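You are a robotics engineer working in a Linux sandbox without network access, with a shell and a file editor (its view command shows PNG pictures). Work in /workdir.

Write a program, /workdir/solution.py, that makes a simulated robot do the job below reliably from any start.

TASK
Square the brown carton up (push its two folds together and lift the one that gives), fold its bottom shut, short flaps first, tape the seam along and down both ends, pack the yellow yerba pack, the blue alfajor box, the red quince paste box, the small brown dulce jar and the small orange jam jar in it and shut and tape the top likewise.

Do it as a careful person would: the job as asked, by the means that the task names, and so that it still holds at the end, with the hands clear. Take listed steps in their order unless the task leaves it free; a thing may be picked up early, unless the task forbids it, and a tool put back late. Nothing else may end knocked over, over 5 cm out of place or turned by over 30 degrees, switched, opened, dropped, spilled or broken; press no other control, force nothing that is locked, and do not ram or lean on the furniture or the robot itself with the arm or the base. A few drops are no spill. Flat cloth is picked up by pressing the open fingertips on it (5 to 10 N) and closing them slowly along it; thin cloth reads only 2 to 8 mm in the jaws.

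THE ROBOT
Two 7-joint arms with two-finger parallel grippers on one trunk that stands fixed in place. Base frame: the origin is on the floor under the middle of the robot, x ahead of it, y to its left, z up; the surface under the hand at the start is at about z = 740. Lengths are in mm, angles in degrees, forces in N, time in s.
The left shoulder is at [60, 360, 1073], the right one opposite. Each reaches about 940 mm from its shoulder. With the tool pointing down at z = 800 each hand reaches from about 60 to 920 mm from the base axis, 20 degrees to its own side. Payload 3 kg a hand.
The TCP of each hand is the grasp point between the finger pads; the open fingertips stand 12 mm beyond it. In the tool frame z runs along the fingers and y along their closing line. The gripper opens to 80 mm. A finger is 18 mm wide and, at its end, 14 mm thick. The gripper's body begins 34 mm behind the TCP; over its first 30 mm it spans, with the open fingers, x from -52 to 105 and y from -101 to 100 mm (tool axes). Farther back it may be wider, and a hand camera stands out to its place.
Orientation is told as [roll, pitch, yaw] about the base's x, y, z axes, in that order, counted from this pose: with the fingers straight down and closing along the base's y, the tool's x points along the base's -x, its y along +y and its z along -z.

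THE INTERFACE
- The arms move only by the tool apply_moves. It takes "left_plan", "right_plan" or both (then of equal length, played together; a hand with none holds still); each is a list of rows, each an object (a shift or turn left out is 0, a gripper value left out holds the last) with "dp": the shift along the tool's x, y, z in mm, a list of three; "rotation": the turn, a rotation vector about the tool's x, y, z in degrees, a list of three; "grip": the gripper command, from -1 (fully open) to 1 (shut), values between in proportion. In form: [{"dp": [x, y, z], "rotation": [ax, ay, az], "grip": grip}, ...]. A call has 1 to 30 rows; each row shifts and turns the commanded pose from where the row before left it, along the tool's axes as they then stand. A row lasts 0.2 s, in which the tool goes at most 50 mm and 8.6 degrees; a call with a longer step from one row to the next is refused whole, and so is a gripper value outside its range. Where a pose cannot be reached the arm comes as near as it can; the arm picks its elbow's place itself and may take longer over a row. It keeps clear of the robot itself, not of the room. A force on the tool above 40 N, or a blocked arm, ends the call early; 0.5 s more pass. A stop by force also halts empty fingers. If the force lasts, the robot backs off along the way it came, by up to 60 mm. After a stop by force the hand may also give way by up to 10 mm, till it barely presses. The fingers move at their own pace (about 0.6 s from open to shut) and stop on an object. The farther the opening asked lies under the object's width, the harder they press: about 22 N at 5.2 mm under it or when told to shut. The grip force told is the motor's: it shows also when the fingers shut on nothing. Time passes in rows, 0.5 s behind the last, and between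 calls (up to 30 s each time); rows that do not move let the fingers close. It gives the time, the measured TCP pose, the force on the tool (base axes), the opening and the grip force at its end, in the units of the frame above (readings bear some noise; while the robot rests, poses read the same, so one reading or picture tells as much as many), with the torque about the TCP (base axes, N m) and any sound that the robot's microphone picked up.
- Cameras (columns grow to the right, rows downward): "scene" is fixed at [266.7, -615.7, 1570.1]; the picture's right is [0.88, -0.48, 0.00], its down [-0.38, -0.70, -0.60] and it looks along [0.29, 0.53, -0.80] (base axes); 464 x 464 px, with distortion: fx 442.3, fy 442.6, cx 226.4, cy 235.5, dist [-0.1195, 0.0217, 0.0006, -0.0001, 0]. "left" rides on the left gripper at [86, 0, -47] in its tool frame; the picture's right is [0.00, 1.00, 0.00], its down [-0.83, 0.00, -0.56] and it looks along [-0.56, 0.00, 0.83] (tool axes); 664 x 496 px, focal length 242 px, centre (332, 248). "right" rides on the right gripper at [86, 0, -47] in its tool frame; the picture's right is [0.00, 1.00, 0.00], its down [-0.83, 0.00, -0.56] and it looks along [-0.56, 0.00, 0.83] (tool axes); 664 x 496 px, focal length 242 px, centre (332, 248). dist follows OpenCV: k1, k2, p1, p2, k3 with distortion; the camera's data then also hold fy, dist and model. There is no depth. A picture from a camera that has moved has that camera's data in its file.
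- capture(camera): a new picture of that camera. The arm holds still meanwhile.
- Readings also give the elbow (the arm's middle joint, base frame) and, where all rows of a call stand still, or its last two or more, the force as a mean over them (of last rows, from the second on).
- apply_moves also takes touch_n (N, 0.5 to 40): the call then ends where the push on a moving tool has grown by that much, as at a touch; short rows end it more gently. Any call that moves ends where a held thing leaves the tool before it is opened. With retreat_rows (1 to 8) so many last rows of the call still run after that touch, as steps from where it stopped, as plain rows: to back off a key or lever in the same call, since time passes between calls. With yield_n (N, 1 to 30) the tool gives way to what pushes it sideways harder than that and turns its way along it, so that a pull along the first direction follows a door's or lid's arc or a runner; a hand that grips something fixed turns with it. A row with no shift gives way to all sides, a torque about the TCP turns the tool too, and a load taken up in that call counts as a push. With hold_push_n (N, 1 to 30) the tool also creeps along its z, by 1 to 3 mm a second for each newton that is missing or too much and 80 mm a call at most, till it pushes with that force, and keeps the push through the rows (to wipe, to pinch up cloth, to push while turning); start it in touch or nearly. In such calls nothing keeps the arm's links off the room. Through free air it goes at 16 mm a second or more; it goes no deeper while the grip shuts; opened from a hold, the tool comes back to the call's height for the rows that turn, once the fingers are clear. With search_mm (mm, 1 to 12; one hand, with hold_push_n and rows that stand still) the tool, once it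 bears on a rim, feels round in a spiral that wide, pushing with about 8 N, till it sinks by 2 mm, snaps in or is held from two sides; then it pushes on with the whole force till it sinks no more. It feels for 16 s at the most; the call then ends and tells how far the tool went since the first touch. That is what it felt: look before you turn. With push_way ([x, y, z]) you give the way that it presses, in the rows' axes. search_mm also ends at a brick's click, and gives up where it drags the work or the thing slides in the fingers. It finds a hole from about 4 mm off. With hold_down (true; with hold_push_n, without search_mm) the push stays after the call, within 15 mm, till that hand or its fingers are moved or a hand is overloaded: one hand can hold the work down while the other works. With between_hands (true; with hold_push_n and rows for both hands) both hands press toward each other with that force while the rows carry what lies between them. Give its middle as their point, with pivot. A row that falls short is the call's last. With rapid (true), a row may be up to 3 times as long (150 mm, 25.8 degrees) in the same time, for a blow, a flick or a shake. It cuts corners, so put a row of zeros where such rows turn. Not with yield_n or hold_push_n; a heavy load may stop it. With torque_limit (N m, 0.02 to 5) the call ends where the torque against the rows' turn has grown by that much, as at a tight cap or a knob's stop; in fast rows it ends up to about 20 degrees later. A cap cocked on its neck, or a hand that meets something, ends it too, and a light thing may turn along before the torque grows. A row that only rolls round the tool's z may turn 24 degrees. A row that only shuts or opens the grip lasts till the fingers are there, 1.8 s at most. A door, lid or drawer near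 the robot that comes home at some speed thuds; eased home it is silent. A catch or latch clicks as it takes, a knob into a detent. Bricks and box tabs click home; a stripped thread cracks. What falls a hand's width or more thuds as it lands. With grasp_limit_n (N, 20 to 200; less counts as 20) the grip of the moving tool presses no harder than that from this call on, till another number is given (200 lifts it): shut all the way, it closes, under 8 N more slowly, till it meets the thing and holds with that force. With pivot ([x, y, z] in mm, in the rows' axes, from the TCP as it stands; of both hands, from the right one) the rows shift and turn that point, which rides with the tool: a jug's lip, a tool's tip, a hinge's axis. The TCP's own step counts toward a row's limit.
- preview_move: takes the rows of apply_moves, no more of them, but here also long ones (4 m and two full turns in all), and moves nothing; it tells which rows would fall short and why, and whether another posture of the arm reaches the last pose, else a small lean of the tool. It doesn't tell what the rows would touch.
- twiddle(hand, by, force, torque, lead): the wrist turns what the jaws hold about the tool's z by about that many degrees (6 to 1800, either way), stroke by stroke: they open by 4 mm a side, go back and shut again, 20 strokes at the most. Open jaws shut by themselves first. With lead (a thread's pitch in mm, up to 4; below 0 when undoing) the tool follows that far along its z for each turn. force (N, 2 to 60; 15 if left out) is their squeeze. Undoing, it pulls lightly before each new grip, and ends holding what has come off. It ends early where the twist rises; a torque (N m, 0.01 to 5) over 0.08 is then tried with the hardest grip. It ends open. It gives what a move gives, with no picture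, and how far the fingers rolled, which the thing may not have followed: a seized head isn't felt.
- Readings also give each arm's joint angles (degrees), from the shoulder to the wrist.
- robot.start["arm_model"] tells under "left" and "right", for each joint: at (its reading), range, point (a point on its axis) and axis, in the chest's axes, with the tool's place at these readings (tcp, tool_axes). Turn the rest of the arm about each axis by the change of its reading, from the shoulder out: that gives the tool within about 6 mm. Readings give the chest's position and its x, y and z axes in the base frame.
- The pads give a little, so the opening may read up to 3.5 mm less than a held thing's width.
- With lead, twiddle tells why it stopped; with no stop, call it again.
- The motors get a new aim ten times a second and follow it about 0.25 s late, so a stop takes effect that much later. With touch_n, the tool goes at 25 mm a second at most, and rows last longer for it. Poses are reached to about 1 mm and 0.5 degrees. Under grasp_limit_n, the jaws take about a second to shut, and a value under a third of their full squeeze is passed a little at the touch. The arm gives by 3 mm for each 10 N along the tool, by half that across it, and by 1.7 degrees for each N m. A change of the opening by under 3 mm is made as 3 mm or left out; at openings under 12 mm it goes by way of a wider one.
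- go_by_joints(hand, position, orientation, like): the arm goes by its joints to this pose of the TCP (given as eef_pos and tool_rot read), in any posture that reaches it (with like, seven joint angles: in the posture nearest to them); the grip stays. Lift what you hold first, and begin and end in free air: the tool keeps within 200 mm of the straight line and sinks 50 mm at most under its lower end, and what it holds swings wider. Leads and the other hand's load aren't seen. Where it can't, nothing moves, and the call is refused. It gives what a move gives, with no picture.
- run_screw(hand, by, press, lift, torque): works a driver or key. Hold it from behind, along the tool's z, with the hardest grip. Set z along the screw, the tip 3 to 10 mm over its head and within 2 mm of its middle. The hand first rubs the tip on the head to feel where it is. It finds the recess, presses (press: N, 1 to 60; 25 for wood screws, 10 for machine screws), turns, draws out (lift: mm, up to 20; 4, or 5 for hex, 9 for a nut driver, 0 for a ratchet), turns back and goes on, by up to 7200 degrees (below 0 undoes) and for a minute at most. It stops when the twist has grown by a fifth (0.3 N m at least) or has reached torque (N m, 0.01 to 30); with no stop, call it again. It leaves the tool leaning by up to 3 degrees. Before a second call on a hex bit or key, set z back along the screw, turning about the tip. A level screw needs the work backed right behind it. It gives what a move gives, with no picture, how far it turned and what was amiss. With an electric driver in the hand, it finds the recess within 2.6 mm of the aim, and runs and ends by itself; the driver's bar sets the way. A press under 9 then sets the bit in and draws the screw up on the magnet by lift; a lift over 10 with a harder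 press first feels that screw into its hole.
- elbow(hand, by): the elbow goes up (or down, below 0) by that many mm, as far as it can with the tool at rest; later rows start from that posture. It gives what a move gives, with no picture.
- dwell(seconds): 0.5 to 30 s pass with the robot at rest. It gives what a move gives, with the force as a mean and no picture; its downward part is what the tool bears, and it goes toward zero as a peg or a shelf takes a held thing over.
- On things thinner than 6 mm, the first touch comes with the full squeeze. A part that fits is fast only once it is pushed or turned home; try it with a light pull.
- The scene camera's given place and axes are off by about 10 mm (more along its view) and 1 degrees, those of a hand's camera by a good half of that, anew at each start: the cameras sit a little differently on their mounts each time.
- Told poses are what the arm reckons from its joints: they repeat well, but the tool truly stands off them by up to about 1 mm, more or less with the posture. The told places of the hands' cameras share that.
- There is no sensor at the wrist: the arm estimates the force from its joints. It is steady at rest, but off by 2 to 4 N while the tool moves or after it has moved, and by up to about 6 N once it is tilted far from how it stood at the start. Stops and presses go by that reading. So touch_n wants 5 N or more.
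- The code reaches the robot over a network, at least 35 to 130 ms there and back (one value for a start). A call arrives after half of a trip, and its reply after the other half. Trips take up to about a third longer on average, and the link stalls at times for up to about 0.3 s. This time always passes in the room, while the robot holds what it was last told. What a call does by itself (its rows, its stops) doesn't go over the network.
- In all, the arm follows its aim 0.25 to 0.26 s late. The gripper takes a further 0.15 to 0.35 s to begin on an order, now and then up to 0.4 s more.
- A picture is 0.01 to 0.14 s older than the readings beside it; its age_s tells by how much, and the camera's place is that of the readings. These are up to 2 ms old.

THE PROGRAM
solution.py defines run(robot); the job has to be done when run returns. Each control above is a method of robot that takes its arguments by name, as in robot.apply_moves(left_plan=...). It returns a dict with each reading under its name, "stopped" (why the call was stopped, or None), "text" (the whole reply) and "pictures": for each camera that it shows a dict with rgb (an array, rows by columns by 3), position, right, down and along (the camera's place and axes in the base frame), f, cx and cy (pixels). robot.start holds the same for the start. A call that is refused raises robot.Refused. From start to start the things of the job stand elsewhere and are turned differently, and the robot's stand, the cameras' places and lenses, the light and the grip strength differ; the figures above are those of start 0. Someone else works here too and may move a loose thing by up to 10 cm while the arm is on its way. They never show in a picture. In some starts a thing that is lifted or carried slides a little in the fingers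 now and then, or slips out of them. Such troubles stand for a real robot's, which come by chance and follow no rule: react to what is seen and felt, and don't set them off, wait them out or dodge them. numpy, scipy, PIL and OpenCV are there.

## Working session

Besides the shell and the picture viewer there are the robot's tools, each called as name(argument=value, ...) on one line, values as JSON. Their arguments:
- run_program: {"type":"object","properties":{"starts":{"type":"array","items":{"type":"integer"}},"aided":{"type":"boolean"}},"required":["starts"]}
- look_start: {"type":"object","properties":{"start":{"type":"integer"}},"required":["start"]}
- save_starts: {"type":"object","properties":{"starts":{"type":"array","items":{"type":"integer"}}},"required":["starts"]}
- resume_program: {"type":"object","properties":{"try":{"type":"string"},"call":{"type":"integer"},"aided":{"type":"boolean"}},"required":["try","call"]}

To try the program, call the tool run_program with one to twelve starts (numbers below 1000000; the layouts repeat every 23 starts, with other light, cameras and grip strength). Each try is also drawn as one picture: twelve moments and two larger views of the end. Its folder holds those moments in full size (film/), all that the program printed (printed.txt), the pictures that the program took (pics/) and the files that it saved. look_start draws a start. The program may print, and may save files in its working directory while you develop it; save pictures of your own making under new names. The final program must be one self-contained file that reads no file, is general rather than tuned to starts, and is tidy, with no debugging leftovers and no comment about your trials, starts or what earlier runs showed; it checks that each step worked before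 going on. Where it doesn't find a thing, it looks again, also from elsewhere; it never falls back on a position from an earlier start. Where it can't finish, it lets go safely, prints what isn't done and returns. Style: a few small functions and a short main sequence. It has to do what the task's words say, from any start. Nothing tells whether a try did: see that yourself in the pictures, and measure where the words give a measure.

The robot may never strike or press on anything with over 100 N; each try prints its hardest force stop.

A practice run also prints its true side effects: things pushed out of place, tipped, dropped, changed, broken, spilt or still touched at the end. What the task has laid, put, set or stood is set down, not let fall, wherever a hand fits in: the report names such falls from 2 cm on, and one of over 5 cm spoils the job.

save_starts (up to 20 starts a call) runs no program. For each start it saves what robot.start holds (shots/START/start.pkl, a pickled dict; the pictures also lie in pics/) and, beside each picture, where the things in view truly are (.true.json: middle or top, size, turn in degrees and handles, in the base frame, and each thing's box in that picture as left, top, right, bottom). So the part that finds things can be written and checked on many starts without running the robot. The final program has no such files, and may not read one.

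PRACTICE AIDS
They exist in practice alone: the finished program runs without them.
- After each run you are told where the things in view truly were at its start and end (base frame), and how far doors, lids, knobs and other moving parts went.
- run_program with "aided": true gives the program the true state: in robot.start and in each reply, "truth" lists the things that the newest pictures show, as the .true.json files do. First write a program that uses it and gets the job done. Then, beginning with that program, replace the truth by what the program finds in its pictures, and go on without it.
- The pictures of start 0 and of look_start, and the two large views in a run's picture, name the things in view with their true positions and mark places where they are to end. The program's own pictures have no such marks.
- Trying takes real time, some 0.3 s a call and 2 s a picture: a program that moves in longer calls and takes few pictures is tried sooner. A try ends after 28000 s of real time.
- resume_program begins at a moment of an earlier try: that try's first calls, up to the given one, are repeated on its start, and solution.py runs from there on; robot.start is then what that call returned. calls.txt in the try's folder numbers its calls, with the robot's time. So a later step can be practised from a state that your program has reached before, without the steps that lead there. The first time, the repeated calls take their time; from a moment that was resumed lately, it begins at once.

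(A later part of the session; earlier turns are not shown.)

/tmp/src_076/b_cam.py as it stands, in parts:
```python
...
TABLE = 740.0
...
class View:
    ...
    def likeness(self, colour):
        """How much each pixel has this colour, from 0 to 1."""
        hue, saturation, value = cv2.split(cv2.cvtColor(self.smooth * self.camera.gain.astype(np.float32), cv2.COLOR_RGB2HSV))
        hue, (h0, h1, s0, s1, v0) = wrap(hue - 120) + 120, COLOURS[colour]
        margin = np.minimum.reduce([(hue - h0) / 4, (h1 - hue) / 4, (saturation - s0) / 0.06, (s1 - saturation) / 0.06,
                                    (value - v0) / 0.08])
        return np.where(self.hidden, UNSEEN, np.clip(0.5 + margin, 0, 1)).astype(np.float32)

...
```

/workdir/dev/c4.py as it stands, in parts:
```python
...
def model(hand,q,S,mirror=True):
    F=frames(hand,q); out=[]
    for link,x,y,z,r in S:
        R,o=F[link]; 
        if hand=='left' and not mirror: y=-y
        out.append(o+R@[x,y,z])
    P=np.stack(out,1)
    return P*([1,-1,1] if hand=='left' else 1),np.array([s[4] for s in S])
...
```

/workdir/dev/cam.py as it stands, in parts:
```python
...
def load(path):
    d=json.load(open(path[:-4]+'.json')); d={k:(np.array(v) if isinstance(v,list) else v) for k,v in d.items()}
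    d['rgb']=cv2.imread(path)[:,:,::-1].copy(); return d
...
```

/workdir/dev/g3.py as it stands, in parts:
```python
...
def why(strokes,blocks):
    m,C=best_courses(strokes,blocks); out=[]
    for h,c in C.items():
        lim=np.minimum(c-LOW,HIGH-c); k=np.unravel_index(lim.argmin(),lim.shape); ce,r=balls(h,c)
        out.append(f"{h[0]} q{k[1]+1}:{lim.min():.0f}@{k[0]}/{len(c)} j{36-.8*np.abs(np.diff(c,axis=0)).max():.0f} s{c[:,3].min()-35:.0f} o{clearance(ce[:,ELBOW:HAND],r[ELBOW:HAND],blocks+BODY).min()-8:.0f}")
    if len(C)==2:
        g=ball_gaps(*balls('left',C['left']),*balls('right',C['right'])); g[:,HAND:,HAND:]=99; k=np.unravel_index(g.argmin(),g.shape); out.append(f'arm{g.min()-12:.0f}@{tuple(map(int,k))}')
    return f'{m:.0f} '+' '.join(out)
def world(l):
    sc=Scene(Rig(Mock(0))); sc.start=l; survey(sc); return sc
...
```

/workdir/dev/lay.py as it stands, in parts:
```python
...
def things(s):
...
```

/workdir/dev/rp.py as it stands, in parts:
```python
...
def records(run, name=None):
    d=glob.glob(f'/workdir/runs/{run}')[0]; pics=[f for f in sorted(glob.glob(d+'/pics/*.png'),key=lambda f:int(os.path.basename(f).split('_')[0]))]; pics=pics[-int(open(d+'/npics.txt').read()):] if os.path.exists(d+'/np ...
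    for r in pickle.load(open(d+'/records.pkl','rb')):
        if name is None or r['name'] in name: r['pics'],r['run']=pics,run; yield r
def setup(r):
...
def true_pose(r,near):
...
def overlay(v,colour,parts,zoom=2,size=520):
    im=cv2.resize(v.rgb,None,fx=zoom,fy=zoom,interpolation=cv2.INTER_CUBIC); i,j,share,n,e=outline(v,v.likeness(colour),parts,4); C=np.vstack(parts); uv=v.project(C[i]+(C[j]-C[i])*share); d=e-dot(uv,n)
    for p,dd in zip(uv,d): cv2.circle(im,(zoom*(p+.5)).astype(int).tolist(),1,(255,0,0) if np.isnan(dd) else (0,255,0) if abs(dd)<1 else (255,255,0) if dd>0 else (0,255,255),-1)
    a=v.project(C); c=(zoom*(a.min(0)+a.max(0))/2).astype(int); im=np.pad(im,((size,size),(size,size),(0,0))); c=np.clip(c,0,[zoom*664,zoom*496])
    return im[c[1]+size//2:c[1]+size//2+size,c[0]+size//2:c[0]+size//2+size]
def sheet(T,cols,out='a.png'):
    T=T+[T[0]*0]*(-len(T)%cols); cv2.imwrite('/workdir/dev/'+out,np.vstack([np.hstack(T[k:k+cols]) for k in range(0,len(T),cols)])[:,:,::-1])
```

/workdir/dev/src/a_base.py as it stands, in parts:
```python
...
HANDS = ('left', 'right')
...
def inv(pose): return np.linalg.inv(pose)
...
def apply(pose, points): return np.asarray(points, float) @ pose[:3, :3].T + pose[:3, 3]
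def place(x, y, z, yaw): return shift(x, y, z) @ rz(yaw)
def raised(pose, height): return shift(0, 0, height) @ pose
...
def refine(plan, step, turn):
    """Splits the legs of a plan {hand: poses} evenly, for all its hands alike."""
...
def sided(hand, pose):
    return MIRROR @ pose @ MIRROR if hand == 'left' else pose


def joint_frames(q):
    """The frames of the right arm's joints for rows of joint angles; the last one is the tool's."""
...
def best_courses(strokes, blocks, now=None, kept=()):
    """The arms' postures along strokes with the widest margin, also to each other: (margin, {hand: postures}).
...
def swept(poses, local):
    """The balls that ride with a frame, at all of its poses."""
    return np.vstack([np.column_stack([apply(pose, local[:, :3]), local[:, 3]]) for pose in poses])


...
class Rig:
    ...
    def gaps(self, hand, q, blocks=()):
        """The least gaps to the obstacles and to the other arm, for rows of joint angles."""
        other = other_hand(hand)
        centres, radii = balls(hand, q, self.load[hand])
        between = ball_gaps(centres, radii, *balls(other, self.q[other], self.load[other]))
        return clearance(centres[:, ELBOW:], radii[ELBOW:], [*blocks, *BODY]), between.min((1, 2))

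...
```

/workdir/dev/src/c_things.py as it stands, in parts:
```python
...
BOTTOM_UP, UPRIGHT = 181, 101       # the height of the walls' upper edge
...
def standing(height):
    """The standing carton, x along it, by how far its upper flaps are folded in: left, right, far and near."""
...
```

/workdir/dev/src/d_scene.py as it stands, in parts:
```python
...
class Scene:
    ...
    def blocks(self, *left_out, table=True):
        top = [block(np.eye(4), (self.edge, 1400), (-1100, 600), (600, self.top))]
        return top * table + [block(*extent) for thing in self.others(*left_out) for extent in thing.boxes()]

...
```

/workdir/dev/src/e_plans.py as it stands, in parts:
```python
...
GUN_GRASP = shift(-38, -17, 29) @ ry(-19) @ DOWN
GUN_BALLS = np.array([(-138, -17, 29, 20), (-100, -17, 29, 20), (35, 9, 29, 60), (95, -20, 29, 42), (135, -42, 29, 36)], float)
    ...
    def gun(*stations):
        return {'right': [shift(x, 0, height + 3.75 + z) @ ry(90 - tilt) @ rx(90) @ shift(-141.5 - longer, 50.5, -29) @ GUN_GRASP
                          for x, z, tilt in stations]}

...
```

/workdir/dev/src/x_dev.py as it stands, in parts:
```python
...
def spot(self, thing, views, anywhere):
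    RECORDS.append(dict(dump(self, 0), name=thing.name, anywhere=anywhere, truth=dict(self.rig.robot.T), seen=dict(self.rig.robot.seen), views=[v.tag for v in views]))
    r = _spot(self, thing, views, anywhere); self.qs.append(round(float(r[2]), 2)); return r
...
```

```bash
cd /workdir/runs; echo 17; grep -n -E "REFUSED|RETRY|TROUBLE|STEP 17" 078_start17/log.txt | cut -c1-260 | head -12; echo; echo 22; awk '/STEP 14/,0' 078_start22/log.txt | grep -v "^ " | head -14 | cut -c1-200; echo; echo 18;  awk '/STEP 13/,0' 078_start18/log.txt | head -75 | cut -c1-190
```

```text
17
607:STEP 17 tape the top 593
659:REFUSED 645 go_by_joints it found no way there; nothing moved {'position': [360.0, -558.0, 889.0], 'like': [25.0, -29.0, -81.0, 166.0, -78.0, 17.0, 32.0]}
660:REFUSED 646 go_by_joints it found no way there; nothing moved {'position': [360.0, -558.0, 889.0], 'like': [25.0, -29.0, -81.0, 166.0, -78.0, 17.0, 32.0]}
661:REFUSED 647 go_by_joints it found no way there; nothing moved {'position': [360.0, -558.0, 889.0], 'like': [25.0, -29.0, -81.0, 166.0, -78.0, 17.0, 32.0]}
662:RETRY 647 the right arm finds no free way
669:REFUSED 654 go_by_joints it found no way there; nothing moved {'position': [360.0, -558.0, 889.0], 'like': [25.0, -29.0, -81.0, 166.0, -78.0, 17.0, 32.0]}
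670:REFUSED 655 go_by_joints it found no way there; nothing moved {'position': [360.0, -558.0, 889.0], 'like': [25.0, -29.0, -81.0, 166.0, -78.0, 17.0, 32.0]}
671:REFUSED 656 go_by_joints it found no way there; nothing moved {'position': [360.0, -558.0, 889.0], 'like': [25.0, -29.0, -81.0, 166.0, -78.0, 17.0, 32.0]}
720:REFUSED 706 go_by_joints it found no way there; nothing moved {'position': [360.0, -558.0, 889.0], 'like': [25.0, -29.0, -81.0, 166.0, -78.0, 17.0, 32.0]}
721:REFUSED 707 go_by_joints it found no way there; nothing moved {'position': [360.0, -558.0, 889.0], 'like': [25.0, -29.0, -81.0, 166.0, -78.0, 17.0, 32.0]}
722:REFUSED 708 go_by_joints it found no way there; nothing moved {'position': [360.0, -558.0, 889.0], 'like': [25.0, -29.0, -81.0, 166.0, -78.0, 17.0, 32.0]}
723:RETRY 708 the right arm finds no free way

22
STEP 14 pack the dulce jar 507
F 515 dulce jar [699. 147. -92.]  [0.74] err [ 0.1 -1.3] 0.0 
F 526 dulce jar [699. 146. -91.]  [0.35, 0.19, 0.87] err [-0.6 -0.6] 0.0 
F 538 dulce jar [ 699.  146. -106.]  [0.38, 0.28, 0.7] err [-0.3 -1. ] 0.0 
F 552 dulce jar [ 699.  146. -104.]  [0.39, 0.25, 0.83] err [-0.5 -0.7] 0.0 
F 566 dulce jar [ 699.  146. -106.]  [0.32, 0.06, 0.73] err [-0.5 -1. ] 0.0 
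RETRY 566 the dulce jar is not where it was seen
F 583 carton [ 556. -180.   31.] [-31. -31.  -2.  -1.] [0.7] err [-0.7 -0.5] -0.7 Bb90 Bf90 Bl90 Br90 Tb-31 Tf-30 Tl-0 Tr-1 w90
F 595 dulce jar [ 698.  146. -120.]  [0.35, 0.22, 0.87] err [-0.4 -0.7] 0.0 
F 609 dulce jar [ 699.  146. -123.]  [0.32, 0.24, 0.67] err [-0.3 -1. ] 0.0 
F 623 dulce jar [ 699.  147. -121.]  [0.29, 0.26, 0.87] err [-0.1 -0.7] 0.0 
F 637 dulce jar [ 698.  147. -105.]  [0.27, 0.24, 0.87] err [-0.3 -0.5] 0.0 
F 651 dulce jar [698. 146. -92.]  [0.39, 0.22, 0.87] err [-0.6 -0.4] 0.0 
RETRY 651 the dulce jar is not where it was seen

18
STEP 13 pack the quince box 407
  408 apply [24,38,33,84,-22,47,-181] l [0,2,1] [-1,-1,0] 69.0 79.9 
  409 go_by left [0,-1,1] [0,-1,0] 69.0 79.9 
  410 go_by left [-1,1,1] [0,-2,0] 69.0 79.9 
  411 go_by left [0,1,0] [-1,-2,-1] 69.0 79.9 
  412 go_by left [-2,1,-2] [-2,-2,1] 69.0 79.9 
  413 go_by left [0,0,2] [0,-2,0] 69.0 79.9 
  414 apply [19,56,2,61,1,58,-25] l [0,0,2] [0,-2,0] 69.0 79.9 
F 415 jam jar [ 807.   75. -116.]  [0.68] err [-1.2  0.6] 0.0 
  416 apply [16,68,8,50,-3,59,-56] l [-2,1,1] [0,-2,1] 69.0 79.9 
  417 apply [16,68,8,50,-3,59,-56] l [-1,1,1] [0,-2,1] 49.6 79.9 
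  418 apply [14,52,9,62,-3,63,-56] l [0,1,-1] [0,-2,1] 49.6 79.9 
  419 apply [14,26,12,106,-2,45,-50] l [1,1,-2] [-1,-2,0] 49.6 79.9 
  420 apply [16,37,10,106,-4,34,-50] l [1,-2,-2] [-1,-2,0] 49.6 79.9 
  421 apply [16,39,10,106,-4,33,-49] l [0,0,-2] [0,-2,-2] 49.6 79.9 stopped in row 6 (left hand): the force on the tool changed by as much as was asked; the commanded pose now lies on the ro
  422 apply [16,39,10,106,-4,33,-49] l [0,0,0] [0,-2,-2] 59.5 79.9 
  423 apply [16,39,10,106,-4,33,-49] l [0,0,0] [0,-2,-2] 49.6 79.9 
  424 apply [16,39,10,106,-4,33,-49] l [0,0,0] [0,-2,-2] 59.5 79.9 
  425 apply [14,27,12,106,-2,44,-50] l [1,1,-1] [-1,-2,1] 59.5 79.9 
  426 apply [14,27,12,106,-2,44,-50] l [1,1,-1] [-1,-2,1] 68.7 79.9 
  427 go_by left [0,-1,0] [-1,-1,0] 68.7 79.9 
  428 go_by left [1,0,0] [-1,-2,0] 68.7 79.9 
  429 go_by left [0,0,1] [0,-2,-1] 68.7 79.9 
  430 go_by left [1,1,1] [0,-1,0] 68.7 79.9 
  431 apply [11,53,20,78,-20,27,-181] l [0,2,0] [0,-1,0] 68.7 79.9 
F 432 dulce jar [806. -29. -26.]  [0.96] err [1.2 1.9] 0.0 
  433 apply [26,66,3,60,-22,33,-143] l [2,1,2] [0,-1,-1] 68.7 79.9 
  434 apply [27,66,3,60,-22,32,-143] l [2,2,0] [0,-1,-1] 49.6 79.9 
  435 apply [28,50,3,73,-20,36,-143] l [3,1,-2] [0,0,1] 49.6 79.9 
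  436 apply [34,28,0,108,-29,24,-128] l [3,2,-2] [0,-1,1] 49.6 79.9 
  437 apply [35,32,-3,108,-30,20,-126] l [1,1,0] [-1,-1,1] 49.6 79.9 stopped in row 4 (left hand): the force on the tool passed its limit at 40 N (the readings are from after the stop); the 
TROUBLE ['stops so far: 1, the hardest at 40 N', 'stopped in row 4 (left hand): the force on the tool passed its limit at 40 N (the readings are from after the stop); the commanded pose is n
RETRY 437 stopped in row 4 (left hand): the force on the tool passed its limit at 40 N (the readings are from after the stop); the commanded pose is now the measured one
  438 dwell  [1,1,-1] [0,-1,0] 49.6 79.9 
  439 apply [-21,-20,4,143,20,58,-98] r [1,1,-1] [0,-1,0] 49.6 79.9 
  440 apply [-21,-22,3,141,19,62,-97] r [2,1,-2] [-1,-2,-1] 49.6 79.9 
  441 apply [31,19,4,105,-22,36,-136] l [3,1,-3] [0,-1,-2] 49.6 79.9 
  442 apply [-21,-22,3,141,19,62,-97] r [2,2,-3] [0,-1,-2] 49.6 79.9 
  443 apply [34,28,-1,108,-28,24,-129] l [1,1,-2] [0,-1,0] 49.6 79.9 
  444 apply [30,34,2,109,-30,11,-127] l [0,2,0] [0,-2,0] 49.6 79.9 stopped in row 6 (left hand): the force on the tool passed its limit at 53 N (the readings are from after the stop); the co
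TROUBLE ['stops so far: 2, the hardest at 53 N', 'stopped in row 6 (left hand): the force on the tool passed its limit at 53 N (the readings are from after the stop); the commanded pose is n
  445 apply [-21,-22,3,141,19,62,-97] r [0,2,-1] [0,-1,2] 49.6 79.9 
  446 apply [22,22,9,91,12,65,-84] l [-1,-1,-2] [-1,-1,0] 49.6 79.9 
  447 go_by right [0,-1,-1] [0,-1,1] 49.6 79.9 
  448 apply [-18,-22,0,144,18,59,-97] r [-1,-1,-1] [0,-1,0] 49.6 79.9 
F 450 carton [ 548. -233.   27.] [-31. -31.  -5.  -4.] [0.61] err [ 0.9 -0.6] -0.6 Bb90 Bf90 Bl90 Br90 Tb-31 Tf-31 Tl-0 Tr-2 w89
  451 go_by left [0,2,-1] [0,-2,1] 49.6 79.9 
  452 go_by left [1,0,0] [0,-2,0] 49.6 79.9 
  453 go_by left [0,2,-3] [0,-1,0] 49.6 79.9 
  454 go_by left [0,2,-1] [-1,-2,1] 49.6 79.9 
  455 go_by left [1,2,1] [0,-2,0] 49.6 79.9 
  456 go_by left [1,3,3] [0,-2,2] 49.6 79.9 
  457 apply [23,58,-1,75,4,15,105] l [0,3,4] [-1,-2,2] 49.6 79.9 
F 458 quince box [875.  18.  90.]  [0.58, 0.29] err [ 0.7 -2.3] 0.2 
  459 apply [24,84,-4,34,6,29,107] l [-1,3,25] [0,-1,1] 50.0 79.9 
TROUBLE ['stops so far: 2, the hardest at 53 N'] [ 24.  84.  -4.  34.   6.  29. 107.] [-18. -22.   0. 144.  18.  59. -97.] [[150.0, 455.0], [153.0, 455.0]]
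RETRY 459 an arm fell short of its aim
  460 dwell  [0,2,25] [0,-1,1] 50.0 79.9 
  461 apply [-18,-22,0,144,18,58,-97] r [0,2,24] [0,-1,1] 50.0 79.9 
  462 apply [-18,-24,0,143,17,62,-97] r [1,2,25] [0,0,0] 50.0 79.9 
  463 apply [26,60,-6,50,7,38,106] l [2,3,-4] [0,-1,1] 50.0 79.9 
TROUBLE ['stops so far: 2, the hardest at 53 N'] [ 26.  60.  -6.  50.   7.  38. 106.] [-18. -24.  -0. 143.  17.  62. -97.] [[153.0, 422.0], [153.0, 422.0]]
  464 apply [-18,-24,0,143,17,62,-97] r [2,3,-4] [0,-1,1] 49.6 79.9 
  465 go_by left [3,0,-3] [1,-1,0] 49.6 79.9 
  466 go_by left [1,2,-2] [0,-1,1] 49.6 79.9 
  467 go_by left [0,1,-2] [-1,-1,0] 49.6 79.9 
  468 go_by left [1,1,-1] [0,-2,0] 49.6 79.9 
  469 go_by left [2,1,1] [0,0,0] 49.6 79.9 
  470 go_by left [1,-2,0] [0,-2,-1] 49.6 79.9 
  471 go_by right [1,-1,0] [-1,-2,1] 49.6 79.9 
  472 apply [23,23,8,91,13,64,-84] [-18,-22,0,144,18,58,-97] lr [2,-1,0] [0,-2,1] 49.6 79.9 
F 474 carton [ 548. -232.   27.] [-30. -33.  -4.  -3.] [0.55, 0.55] err [ 0.9 -0.9] -0.7 Bb90 Bf90 Bl90 Br90 Tb-31 Tf-31 Tl-0 Tr-2 w89
  475 go_by left [-1,-1,-1] [0,-2,2] 49.6 79.9 
  476 go_by left [-1,-1,0] [-1,-1,0] 49.6 79.9 
  477 go_by left [0,2,-1] [-1,-2,1] 49.6 79.9 
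```

```bash
cd /workdir/runs; echo 21; awk '/STEP 12/,/STEP 13/' 078_start21/log.txt | grep -B12 -A3 RETRY | cut -c1-200; echo; echo 1;  awk '/STEP 13/,/STEP 15/' 078_start1/log.txt | grep -v go_by | grep -E -B2 "^F|RETRY|TROUBLE" | cut -c1-170 | head -70; echo 17; sed -n '650,658p;663,668p' 078_start17/log.txt | cut -c1-150; cat /workdir/dev/rp.py; ls 078_start22/pics | sed -n '1,3p'
```

```text
21
STEP 12 pack the alfajor box 400
  401 apply [16,39,36,85,-19,47,-195] l [-1,0,0] [-2,0,-1] 69.9 80.1 
  402 go_by left [0,1,-2] [0,0,-1] 69.9 80.1 
  403 go_by left [-1,1,-1] [0,0,-1] 69.9 80.1 
  404 apply [-3,42,2,91,-4,35,-171] l [0,1,-1] [0,-1,-1] 69.9 80.1 
F 405 alfajor box [813. 384.   8.]  [0.85] err [-0.3  0.9] -0.5 
  406 apply [-3,50,2,86,-4,32,-170] l [-1,0,2] [0,0,0] 69.9 80.1 stopped in row 6 (left hand): the force on the tool passed its limit at 40 N (the readings are from after the stop); the commanded pose
TROUBLE ['stops so far: 1, the hardest at 40 N', 'stopped in row 6 (left hand): the force on the tool passed its limit at 40 N (the readings are from after the stop); the commanded pose is now the mea
RETRY 406 stopped in row 6 (left hand): the force on the tool passed its limit at 40 N (the readings are from after the stop); the commanded pose is now the measured one
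  407 dwell  [-1,-1,1] [-1,0,0] 69.9 80.1 
  408 apply [-3,50,2,86,-4,32,-170] l [-1,-1,1] [-1,0,0] 69.9 80.1 
  409 apply [-3,47,2,88,-5,33,-170] l [0,0,0] [0,0,0] 69.9 80.1 

1
  422 apply [3,48,56,84,-40,52,-183] l [0,0,-1] [0,-1,1] 69.0 80.0 
  431 apply [15,53,-4,66,-1,58,53] l [0,0,-1] [0,-2,1] 69.0 80.0 
F 432 jam jar [827. 207.  35.]  [0.77] err [ 1.2 -0.1] 0.0 
--
  443 apply [13,22,-5,113,-2,41,45] l [0,1,-1] [1,-1,1] 68.8 80.0 
  446 apply [9,57,4,60,23,69,71] l [0,1,-1] [-1,0,1] 68.8 80.0 
F 447 dulce jar [784. 113. -95.]  [0.85] err [-0.8 -0.5] 0.0 
  448 apply [8,75,9,27,14,89,64] l [0,0,-1] [-1,-1,2] 68.8 80.0 
TROUBLE ['left hand out of reach, approached as far as the arm can: row 5 (row 5: the arm is stretched; short by 3.0 mm and 4.0 degrees)'] [ 8. 75.  9. 27. 14. 89. 64.] [
RETRY 448 an arm fell short of its aim
--
  453 apply [-3,-16,-6,136,15,58,-87] r [0,1,-1] [0,0,0] 68.8 80.0 
  454 apply [3,68,23,32,2,91,68] l [0,0,-1] [1,-1,1] 68.8 80.0 
TROUBLE ['left hand out of reach, approached as far as the arm can: row 5 (row 5: the arm is stretched; short by 15.0 mm and 0.0 degrees)'] [ 3. 68. 23. 32.  2. 91. 68.] 
  455 apply [3,68,23,32,2,91,68] [-3,-16,-6,136,15,58,-87] lr [0,1,-1] [1,-1,1] 79.8 80.0 
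  462 apply [22,26,2,85,15,68,-91] [-2,-16,-6,139,16,55,-88] lr [0,1,-1] [-1,-1,1] 79.8 80.0 
F 464 carton [ 597. -178.   23.] [-31. -30.   0.  -1.] [0.89] err [0.2 0.1] -0.6 Bb90 Bf90 Bl90 Br90 Tb-31 Tf-30 Tl-0 Tr-0 w90
  465 apply [22,26,2,85,15,68,-91] l [0,1,-1] [-1,-2,1] 68.8 80.0 
  471 apply [12,50,-1,74,30,57,80] l [0,0,-1] [0,-2,0] 68.8 80.0 
F 472 dulce jar [ 784.  113. -152.]  [1.0] err [-0.  -0.9] 0.0 
  473 apply [8,73,9,30,14,88,64] l [-1,1,-2] [1,0,2] 68.8 80.0 
TROUBLE ['left hand out of reach, approached as far as the arm can: row 8 (row 8: the arm is stretched; short by 3.0 mm and 4.0 degrees)'] [ 8. 73.  9. 30. 14. 88. 64.] [
RETRY 473 an arm fell short of its aim
--
  478 apply [-3,-17,-7,137,15,58,-87] r [0,0,-2] [0,-1,2] 68.8 80.0 
  479 apply [7,71,13,26,11,94,66] l [0,0,-2] [0,0,1] 68.8 80.0 
TROUBLE ['left hand out of reach, approached as far as the arm can: row 4 (row 4: the arm is stretched; short by 8.0 mm and 0.0 degrees)'] [ 7. 71. 13. 26. 11. 94. 66.] [
  480 apply [7,71,13,26,11,94,66] [-3,-17,-7,137,15,58,-87] lr [0,0,-2] [1,0,1] 79.8 80.0 
  487 apply [22,26,2,85,15,69,-91] [-2,-16,-6,139,16,55,-87] lr [1,1,-1] [1,-1,0] 79.8 80.0 
F 489 carton [ 597. -178.   22.] [-31. -30.   0.  -1.] [0.89] err [ 0.4 -0. ] -0.5 Bb90 Bf90 Bl90 Br90 Tb-31 Tf-30 Tl-0 Tr-0 w90
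--
  495 apply [22,42,1,91,-35,37,-103] l [0,0,0] [0,0,0] 79.8 80.0 
  501 apply [21,34,2,71,-1,75,53] l [0,1,-1] [1,-2,1] 79.8 80.0 
F 502 dulce jar [ 783.  113. -142.]  [0.38, 0.15, 0.93] err [-1.1 -0.1] 0.0 
--
  511 apply [22,44,3,86,-36,43,-94] l [1,1,0] [1,-1,1] 79.8 80.0 
  517 apply [22,34,0,71,0,75,52] l [0,0,0] [0,-1,1] 79.8 80.0 
F 518 dulce jar [ 783.  113. -147.]  [0.36, 0.12, 0.93] err [-1.3 -0.4] 0.0 
--
  527 apply [20,43,4,89,-38,40,-96] l [0,0,0] [1,0,0] 79.8 80.0 
  533 apply [23,34,0,71,0,75,52] l [0,0,-2] [1,-1,1] 79.8 80.0 
F 534 dulce jar [ 783.  113. -120.]  [0.43, 0.19, 0.93] err [-1.3  0.4] 0.0 
--
  542 apply [22,51,6,71,-35,61,-76] l [0,2,0] [0,-1,-1] 79.8 80.0 
  547 apply [22,34,0,71,0,75,52] l [0,1,-1] [0,0,2] 79.8 80.0 
F 548 dulce jar [783. 113. -58.]  [0.35, 0.07, 0.93] err [-0.3  1.3] 0.0 
  549 apply [22,34,0,71,0,75,52] l [0,1,-1] [0,0,2] 68.8 80.0 
  551 apply [9,51,4,72,26,58,80] l [-1,-1,0] [1,0,2] 68.8 80.0 
F 552 dulce jar [784. 113. -57.]  [0.88] err [-1.   0.1] 0.0 
--
  563 apply [8,21,4,116,33,46,71] l [0,0,-1] [1,0,0] 57.0 80.0 
  569 apply [15,54,3,74,-21,34,-82] l [-2,0,-2] [0,0,0] 57.0 80.0 
F 570 quince box [ 860.  138. -115.]  [0.58, 0.58] err [1.6 0.7] -0.0 
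--
  576 apply [15,35,-1,109,-27,18,-74] l [-1,-1,-1] [0,-1,1] 50.2 80.0 
  578 apply [14,42,4,89,-20,49,-85] l [-1,1,-3] [-1,-1,2] 50.2 80.0 
F 579 quince box [ 761.  183. -114.]  [0.71] err [ 1.3 -0.8] -1.0 
--
  595 apply [14,39,39,85,-22,47,-192] l [0,0,-1] [2,0,0] 0.0 80.0 
  596 apply [14,39,39,85,-22,47,-192] l [0,0,0] [2,-1,0] 79.4 80.0 
F 598 carton [ 595. -178.   22.] [-30. -30.   1.   2.] [0.85] err [ 0.3 -0.3] -0.3 Bb90 Bf90 Bl90 Br90 Tb-31 Tf-30 Tl-0 Tr-0 w90
--
  608 apply [24,39,-1,88,-14,74,-28] l [-1,1,-1] [1,0,2] 80.0 80.0 
  612 apply [-5,4,27,116,-2,61,53] l [0,0,-1] [1,-1,1] 80.0 80.0 
F 613 dulce jar [630. 181. -56.]  [0.39, 0.23, 0.73] err [0.3 1.2] 0.0 
--
  620 apply [19,38,5,90,-16,74,-25] l [-1,0,-1] [0,0,1] 80.0 80.0 
  624 apply [5,3,17,117,-1,61,53] l [1,1,-2] [1,0,2] 80.0 80.0 
F 625 dulce jar [630. 181. -57.]  [0.33, 0.18, 0.83] err [0.1 1. ] 0.0 
--
17
  636 apply [-27,12,1,150,34,97,-55] r [-6,3,18] [-3,-6,-3] 79.7 24.7  heard: rip, snap, rip
  637 apply [-22,4,4,148,38,99,-29] r [-5,3,17] [-1,-3,-4] 79.7 24.7  heard: snap
  638 apply [-26,-11,0,150,31,111,-24] r [-5,3,17] [1,0,-4] 79.7 22.3 
  639 apply [-66,-41,107,117,47,59,65] l [0,0,-1] [0,-1,-4] 79.6 22.3 
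G 640 [ 1.2 -0.8  0.5] [-0.1  1.7 -1. ] grip 26.3
  641 go_by right [0,1,0] [1,1,-4] 79.6 22.0 
  642 go_by right [1,0,1] [2,2,-4] 79.6 22.0 
  643 go_by right [1,0,0] [-2,-1,-5] 79.6 22.0 
  644 go_by right [1,-1,-1] [-2,0,-3] 79.6 22.0 
  648 dwell  [1,0,0] [-2,0,-3] 79.6 22.0 
  649 apply [-66,-41,107,117,47,59,65] l [1,0,0] [-1,0,-3] 79.6 22.0 
  650 apply [-64,-40,105,116,45,61,66] l [1,1,-1] [-2,0,-3] 79.6 22.0 
  651 apply [-59,-35,96,112,38,68,70] l [0,1,-2] [-2,0,-3] 79.6 22.0 
  652 apply [6,-36,-42,150,-43,64,12] r [0,0,-1] [-1,0,-4] 79.6 22.0 
  653 go_by right [0,0,-1] [-1,1,-2] 79.6 22.0 
import sys,json,glob,time,pickle,numpy as np,cv2,os
SRC='/workdir/dev/src/'
for f in ('a_base','b_cam','c_things','d_scene','e_plans','f_steps'): exec(compile(open(SRC+f+'.py').read(),f,'exec'))
np.set_printoptions(suppress=True,precision=1,linewidth=200)
from cam import load
TRUE = {'carton': 'brown carton', 'leaflet': 'carton leaflet', 'tape gun': 'red tape gun', 'tray': 'green parts tray', 'yerba pack': 'yellow yerba pack', 'alfajor box': 'blue alfajor box',
        'quince box': 'red quince paste box', 'dulce jar': 'small brown dulce jar', 'jam jar': 'small orange jam jar'}
def records(run, name=None):
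    d=glob.glob(f'/workdir/runs/{run}')[0]; pics=[f for f in sorted(glob.glob(d+'/pics/*.png'),key=lambda f:int(os.path.basename(f).split('_')[0]))]; pics=pics[-int(open(d+'/npics.txt').read()):] if os.path.exists(d+'/npics.txt') else pics[3:]
    for r in pickle.load(open(d+'/records.pkl','rb')):
        if name is None or r['name'] in name: r['pics'],r['run']=pics,run; yield r
def setup(r):
    sc=Scene(None); sc.edge=r['edge']
    for h,c in sc.cameras.items(): c.mount,c.gain=r['cams'][h]
    for n,t in sc.things.items(): t.pose,t.shape=r['things'][n]; t.on_table=t.pose is not None; t.pose=r.get('last',{}).get(n,t.pose)
    if r['height']: sc.carton.model=standing(int(r['height']))
    V=[]
    for k,h,m in r['views']:
        f=r['pics'][k-1]; assert h in f,(f,h); v=View(sc.cameras[h],load(f)); v.robot=v.hidden=cv2.imdecode(np.frombuffer(m,np.uint8),0); v.file=f; V.append(v)
    return sc,V
def true_pose(r,near):
    T,n=r['truth'],r['n']; fresh=lambda k:k in T and n-r['seen'][k]<=2
    if r['name']=='carton' and r['height']:
        W={k:np.array(T[x]['centre'][:2]) for k,x in (('f','brown carton'),('b','brown carton back wall'),('l','brown carton left wall'),('r','brown carton right wall')) if fresh(x)}
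        L={k:apply(inv(near),[*p,0])[:2] for k,p in W.items()}; N={k:np.sign(p)*([0,81.75] if k in 'fb' else [121.75,0]) for k,p in L.items()}
        if len(W)<3: return None
        x=least_squares(lambda x:np.concatenate([apply(place(x[0],x[1],0,x[2]),[*N[k],0])[:2]-L[k] for k in W]),[0,0,0.]).x
        return near@place(x[0],x[1],0,x[2])
    t=T.get(TRUE[r['name']])
    if t is None: return None
    yaw=heading(near) if 'jar' in r['name'] else heading(near)+wrap(t['yaw']+90*(r['name']=='carton')-heading(near),180)
    return place(*t['centre'][:2],TABLE,yaw)
def error(r,pose):
    P=true_pose(r,pose)
    return None if P is None else np.array([*(inv(pose)@P)[:2,3],heading(inv(pose)@P)])
def overlay(v,colour,parts,zoom=2,size=520):
    im=cv2.resize(v.rgb,None,fx=zoom,fy=zoom,interpolation=cv2.INTER_CUBIC); i,j,share,n,e=outline(v,v.likeness(colour),parts,4); C=np.vstack(parts); uv=v.project(C[i]+(C[j]-C[i])*share); d=e-dot(uv,n)
    for p,dd in zip(uv,d): cv2.circle(im,(zoom*(p+.5)).astype(int).tolist(),1,(255,0,0) if np.isnan(dd) else (0,255,0) if abs(dd)<1 else (255,255,0) if dd>0 else (0,255,255),-1)
    a=v.project(C); c=(zoom*(a.min(0)+a.max(0))/2).astype(int); im=np.pad(im,((size,size),(size,size),(0,0))); c=np.clip(c,0,[zoom*664,zoom*496])
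    return im[c[1]+size//2:c[1]+size//2+size,c[0]+size//2:c[0]+size//2+size]
def sheet(T,cols,out='a.png'):
    T=T+[T[0]*0]*(-len(T)%cols); cv2.imwrite('/workdir/dev/'+out,np.vstack([np.hstack(T[k:k+cols]) for k in range(0,len(T),cols)])[:,:,::-1])
000_left.json
000_left.png
000_right.json
```

```bash
cd /workdir/dev; cat > v3.py <<'EOF'
from rp import *
T=[]
for run,ns in (('078_start22',(515,)),('078_start1',())):
    R=[r for r in records(run,['dulce jar']) if len(r['views'])==1 and not r['anywhere']]
    for r in R[:2] if run.endswith('22') else R[2:4]:
        sc,V=setup(r); th=sc.things['dulce jar']; pose,_,q=sc.spot(th,V,False); v=V[0]; print(run,r['n'],q,v.file[-14:])
        P=true_pose(r,th.pose); parts=[apply(P,p) for p in th.model()]
        T.append(overlay(v,'white',parts,2,360)); rgb=v.rgb; v.rgb=np.dstack([(255*v.likeness('white')).astype(np.uint8)]*3); T.append(overlay(v,'white',parts,2,360))
sheet(T,4)
EOF
python3 v3.py; awk '/STEP 12/,/STEP 13/' /workdir/runs/078_start21/log.txt | grep -E "^F" | cut -c1-100; grep -E "^F.*alfajor" /workdir/runs/078_start21/log.txt
```

```text
078_start22 515 0.7361111111111112 s/565_left.png
078_start22 519 0.3472222222222222 s/569_left.png
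078_start1 494 0.375 s/541_left.png
078_start1 502 0.9333333333333333 s/550_left.png
F 405 alfajor box [813. 384.   8.]  [0.85] err [-0.3  0.9] -0.5 
F 421 carton [ 592. -180.   22.] [-29. -31.  -1.  -2.] [0.86] err [0.3 0.8] -0.5 Bb90 Bf90 Bl90 Br90
F 427 alfajor box [855. 323.   7.]  [0.92] err [-0.1  0.5] 0.5 
F 431 alfajor box [855. 322.   7.]  [0.83] err [-0.3  0.8] 0.6 
F 450 carton [ 603. -181.   23.] [-32. -31.   1.   1.] [0.91] err [-0.4  0.8] -0.3 Bb90 Bf90 Bl90 Br
F 50 alfajor box [813. 383.   8.]  [0.89] err [0.6 1.5] -0.2 
F 405 alfajor box [813. 384.   8.]  [0.85] err [-0.3  0.9] -0.5 
F 427 alfajor box [855. 323.   7.]  [0.92] err [-0.1  0.5] 0.5 
F 431 alfajor box [855. 322.   7.]  [0.83] err [-0.3  0.8] 0.6 
```

View /workdir/dev/a.png

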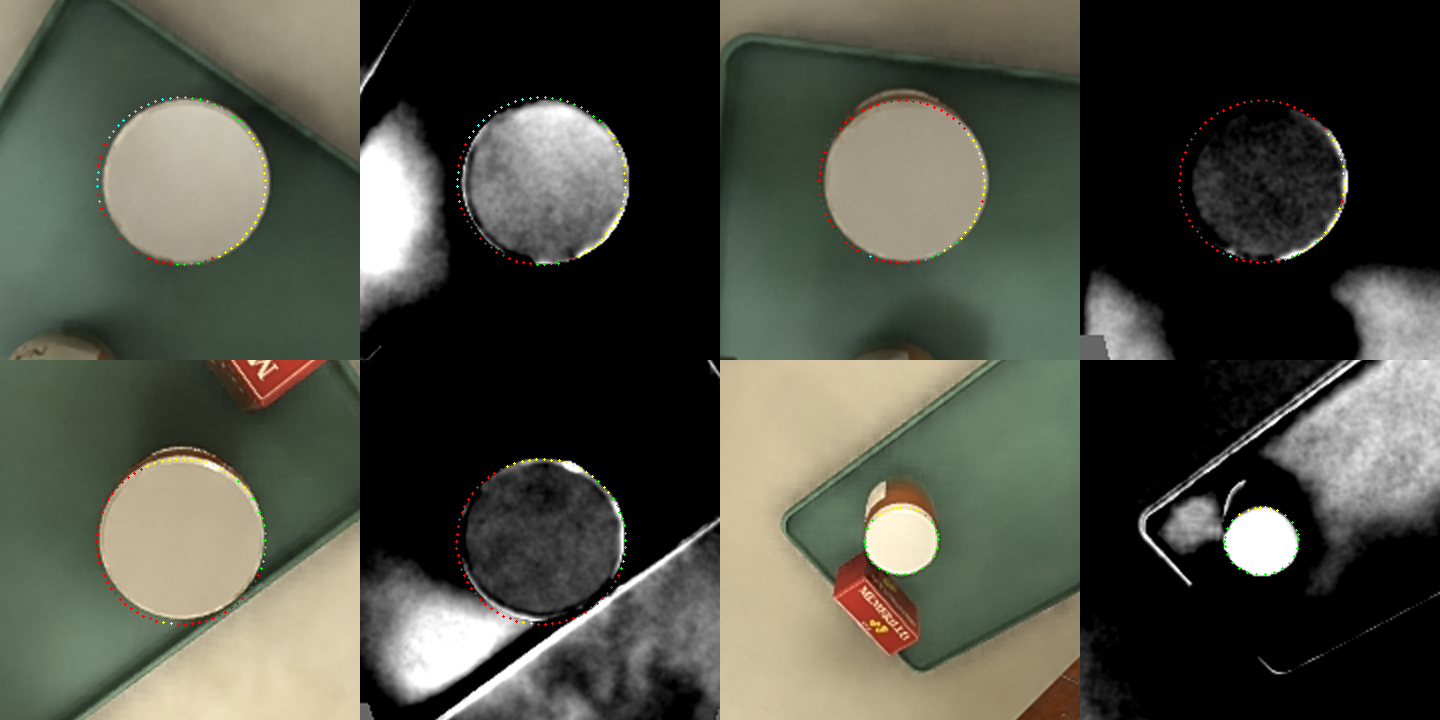

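```bash
cd /workdir/runs; for k in 1 2 3 4 5 6 7 8 9 10 11 12 13 14 15 16 17; do echo "$k: $(grep -h "^DONE $k " 078_*/log.txt | awk '{print $4}' | tr '\n' ' ')"; done; grep -h "^V seen" 07[68]_*/log.txt | awk '{print $3}' | sort -n | head -12 | tr '\n' ' '; echo; grep -h "^V edge" 078_*/log.txt | awk '{print $3}' | sort -n | head -5 | tr '\n' ' '; echo;  grep -h "^V tape" 078_*/log.txt | cut -c15- | sort | uniq -c | sort -rn | head -20 | tr '\n' ' '; grep -h -A14 "STEP 7" 078_start{3,10,17,21}/log.txt | grep -E "^SITE"; for s in 3 10 17 21; do awk '/STEP 7/,/DONE 7/' 078_start$s/log.txt | grep -E "^F|SITE" | cut -c1-80; done
cd /workdir/dev; cat > g8.py <<'EOF'
from g3 import *
sc=world(17); sc.carton.pose=place(465,-141,TABLE,48); sc.carton.model=standing(UPRIGHT); sc.carton.shape=(90,90,90,90); sc.gun.on_table=False
rig=sc.rig; rig.q={'left':np.array([-66,-41,107,117,47,59,65.]),'right':np.array([-26,-11,0,150,31,111,-24.])}
rig.aim={h:sided(h,joint_frames(rig.q[h][None])[0,-1]) for h in HANDS}; rig.load['right']=[swept([inv(GUN_GRASP)],GUN_BALLS)]
pose=sc.gun.pose@GUN_GRASP; strokes=[(20,{'right':[raised(pose,120),pose]})]; B=sc.blocks()
print(why(strokes,B)); ends=rig.aim['right'],raised(pose,120); print(ends[0][:3,3],ends[1][:3,3])
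for top in (0,*(max(e[2,3] for e in ends)+x for x in (0,70))):
    stops=[raised(e,max(top-e[2,3],0)) for e in ends]+[ends[1]]; way=refine({'right':[ends[0],*stops]},30,8)
    m,C=best_courses([(40,way)],B,rig.q,['right']); c=C['right']; m2,C2=best_courses(strokes,B,{**rig.q,'right':c[-1]},['right'])
    print(round(m),round(m2),c[-1].round(),C2['right'][-1].round(),np.round(rig.gaps('right',c,B)).astype(int))
EOF
python3 g8.py
```

```text
1: 12 17 18 13 21 15 14 15 18 18 14 21 
2: 13 15 14 17 15 21 17 15 13 15 14 18 
3: 6 7 7 5 7 5 5 7 7 7 6 7 
4: 2 4 2 2 2 3 2 4 4 3 2 3 
5: 8 9 10 9 9 10 8 7 11 10 9 10 
6: 14 12 12 15 15 14 16 16 16 15 15 15 
7: 3 5 4 2 2 3 3 3 6 4 4 3 
8: 9 13 10 14 15 16 13 12 11 14 12 16 
9: 3 5 2 2 2 3 2 5 4 4 3 2 
10: 6 8 8 7 8 8 8 8 9 6 7 9 
11: 5 6 4 4 10 5 4 5 5 4 8 6 
12: 4 6 3 6 4 3 3 13 4 5 6 4 
13: 4 6 3 3 4 3 6 5 5 4 4 
14: 4 5 4 4 4 4 5 4 5 4 
15: 4 4 4 4 4 6 4 5 3 5 
16: 8 10 9 9 10 7 10 10 9 10 
17: 16 14 14 13 15 18 15 16 16 
0.61 0.64 0.67 0.71 0.76 0.77 0.79 0.82 0.83 0.83 0.83 0.85 
0.74 0.81 0.87 0.91 0.96 
     21 [1.0, 1.0, 1.0]       3 [0.06, 0.0, 0.0]       3 [0.05, 0.0, 0.0]       2 [0.08, 0.0, 0.0]       1 [0.12, 0.0, 0.0]       1 [0.1, 0.0, 0.0]       1 [0.09, 0.0, 0.0]       1 [0.04, 0.0, 0.0] SITE [ 595. -255.   -8.]
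SITE [ 492. -222.   12.]
SITE [ 446. -221.   18.]
SITE [ 643. -109.    1.]
SITE [ 595. -255.   -8.]
F 308 carton [ 594. -253.   -6.] [88. 86. 84. 85.] [0.86] err [0.6 0.1] 0.6 Bb90
SITE [ 492. -222.   12.]
F 312 carton [ 494. -226.   15.] [87. 87. 84. 77.] [0.75] err [-0.3 -0.3] -0.3 B
SITE [ 446. -221.   18.]
F 344 carton [ 445. -217.   21.] [88. 88. 81. 85.] [0.78] err [ 0.1 -0.3] 0.1 Bb
SITE [ 643. -109.    1.]
F 289 carton [ 643. -113.    3.] [87. 86. 85. 85.] [0.88] err [0.1 0.7] 0.5 Bb90
8 r q4:8@0/4 j24 s124 o56
[ 285.7 -341.3 1030.8] [ 357.7 -557.5  889. ]
2 -482 [-15. -12. -11. 172.  40.   2. -50.] [ 174.  -18. -241.  184.  -44.  -31.  -15.] [[ 28  28  28  31  40  52  55  59  65  72  80  81  62  46  37  37]
 [ 90  90  90 110 131 154 177 201 225 223 216 210 206 205 209 209]]
0 -165 [-12. -13. -16. 173.  33.   1. -45.] [ 245.   34. -307.  155. -109.    9.   60.] [[ 28  28  28  38  50  54  56  60  65  72  80  90 101  98  81  65  52  43  36  35]
 [ 90  90  90 108 128 149 170 192 212 205 198 192 187 182 180 189 201 202 203 208]]
0 -196 [-12. -13. -17. 173.  32.   1. -44.] [ 252.   24. -310.  155. -103.   -2.   62.] [[ 28  28  46  63  73  74  75  76  77  79  81  85  90  97 106 117 123 108  91  75  62  50  42  36  35]
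 [ 90  90  89  91  80 101 122 144 166 188 206 199 193 187 182 176 172 175 179 185 194 202 202 204 208]]
```

```bash
cd /workdir/runs; cat 07[2-8]_*/log.txt | grep -E "^ +[0-9]+ apply" | grep -oE "\[-?[0-9]+(,-?[0-9]+){6}\]" | awk -F, '$4>=160' | sort -t, -k4,4nr | uniq | head -24 | tr '\n' ' '; echo; awk '/STEP 17/,0' 078_start17/log.txt | head -24 | grep -E "apply" | cut -c1-70;  awk '/STEP 6/,/DONE 6/' 078_start17/log.txt | tail -22 | grep -E "apply|go_by" | cut -c1-70
```

```text
[-137,90,82,174,-17,56,28] [-137,46,121,173,54,58,-19] [-24,-15,-4,173,34,5,-45] [-23,-14,-5,172,33,5,-45] [-128,82,81,171,-11,50,21] [103,-8,-98,170,-37,-1,-96] [108,-8,-102,170,-31,0,-101] [-113,84,96,169,-4,36,39] [-4,-24,-19,169,56,94,-33] [-45,-12,23,169,61,8,-66] [108,-9,-102,169,-36,0,-98] [-123,37,111,168,60,57,-28] [-15,-23,-11,168,56,98,-35] [-122,87,95,167,-6,49,39] [-129,85,109,167,3,58,54] [-16,-22,-12,167,54,98,-36] [-50,-8,29,167,72,6,-76] [-141,52,136,166,50,63,22] [-46,-22,22,166,67,104,-38] [-50,-8,29,166,72,6,-76] [-89,-32,70,166,82,31,-78] [-92,-36,72,166,84,34,-78] [-92,-36,72,166,84,35,-77] [-92,-37,72,166,84,35,-77] 
  594 apply [-60,-60,44,156,52,85,-115] r [1,-1,-1] [1,2,0] 79.6 55.1 
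  600 apply [36,-53,-80,159,-66,59,28] r [0,0,0] [1,1,1] 79.6 55.1 
  602 apply [17,24,-38,152,125,18,-124] r [0,0,-1] [1,2,4] 79.6 55.1 
  603 apply [18,24,-38,152,125,18,-124] r [0,0,-1] [1,0,5] 79.6 22.0 
  604 apply [-23,-14,-5,172,33,5,-45] r [0,0,0] [0,2,-3] 79.6 22.0 
  605 apply [-2,3,29,118,16,59,-91] l [0,-1,0] [-1,2,-3] 79.6 22.0 
  297 apply [-57,-35,96,116,39,66,71] l [1,0,-2] [0,-1,-4] 79.6 22.7 
  299 apply [-45,-12,23,169,61,8,-66] r [0,0,-1] [1,2,-3] 79.6 22.1 
  300 apply [-28,16,1,148,138,4,-148] r [0,1,-2] [-1,2,-2] 79.6 22.1 
  301 apply [-25,20,-2,147,142,7,-152] r [0,1,-2] [1,4,-1] 79.6 22.0 s
  302 apply [-25,20,-2,147,141,6,-151] r [0,1,-2] [2,3,4] 79.6 32.0 
  303 apply [-25,20,-1,147,141,6,-150] r [0,1,-2] [-1,3,2] 79.6 22.0 
  304 apply [-25,20,-1,147,140,6,-150] r [0,2,-2] [0,3,4] 79.6 57.1 
  305 apply [-50,-8,29,166,72,6,-76] r [0,0,-1] [0,1,1] 79.6 57.1 
  306 apply [-57,-35,96,116,39,66,71] [-50,-8,29,167,72,6,-76] lr [0,0
  307 go_by left [0,-1,-2] [0,0,0] 79.6 79.9 
  308 go_by left [1,-1,0] [0,1,1] 79.6 79.9 
  309 go_by left [0,0,0] [1,1,1] 79.6 79.9 
  310 go_by left [1,0,0] [0,1,0] 79.6 79.9 
  311 go_by left [1,0,-1] [-1,0,0] 79.6 79.9 
  312 go_by right [0,-1,-1] [-1,0,1] 79.6 79.9 
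  313 go_by right [-1,0,-1] [1,1,1] 79.6 79.9 
  314 go_by right [-1,0,0] [1,0,0] 79.6 79.9 
  315 apply [-48,2,74,120,15,58,-92] [-61,-64,45,156,54,88,-115] lr [-
```

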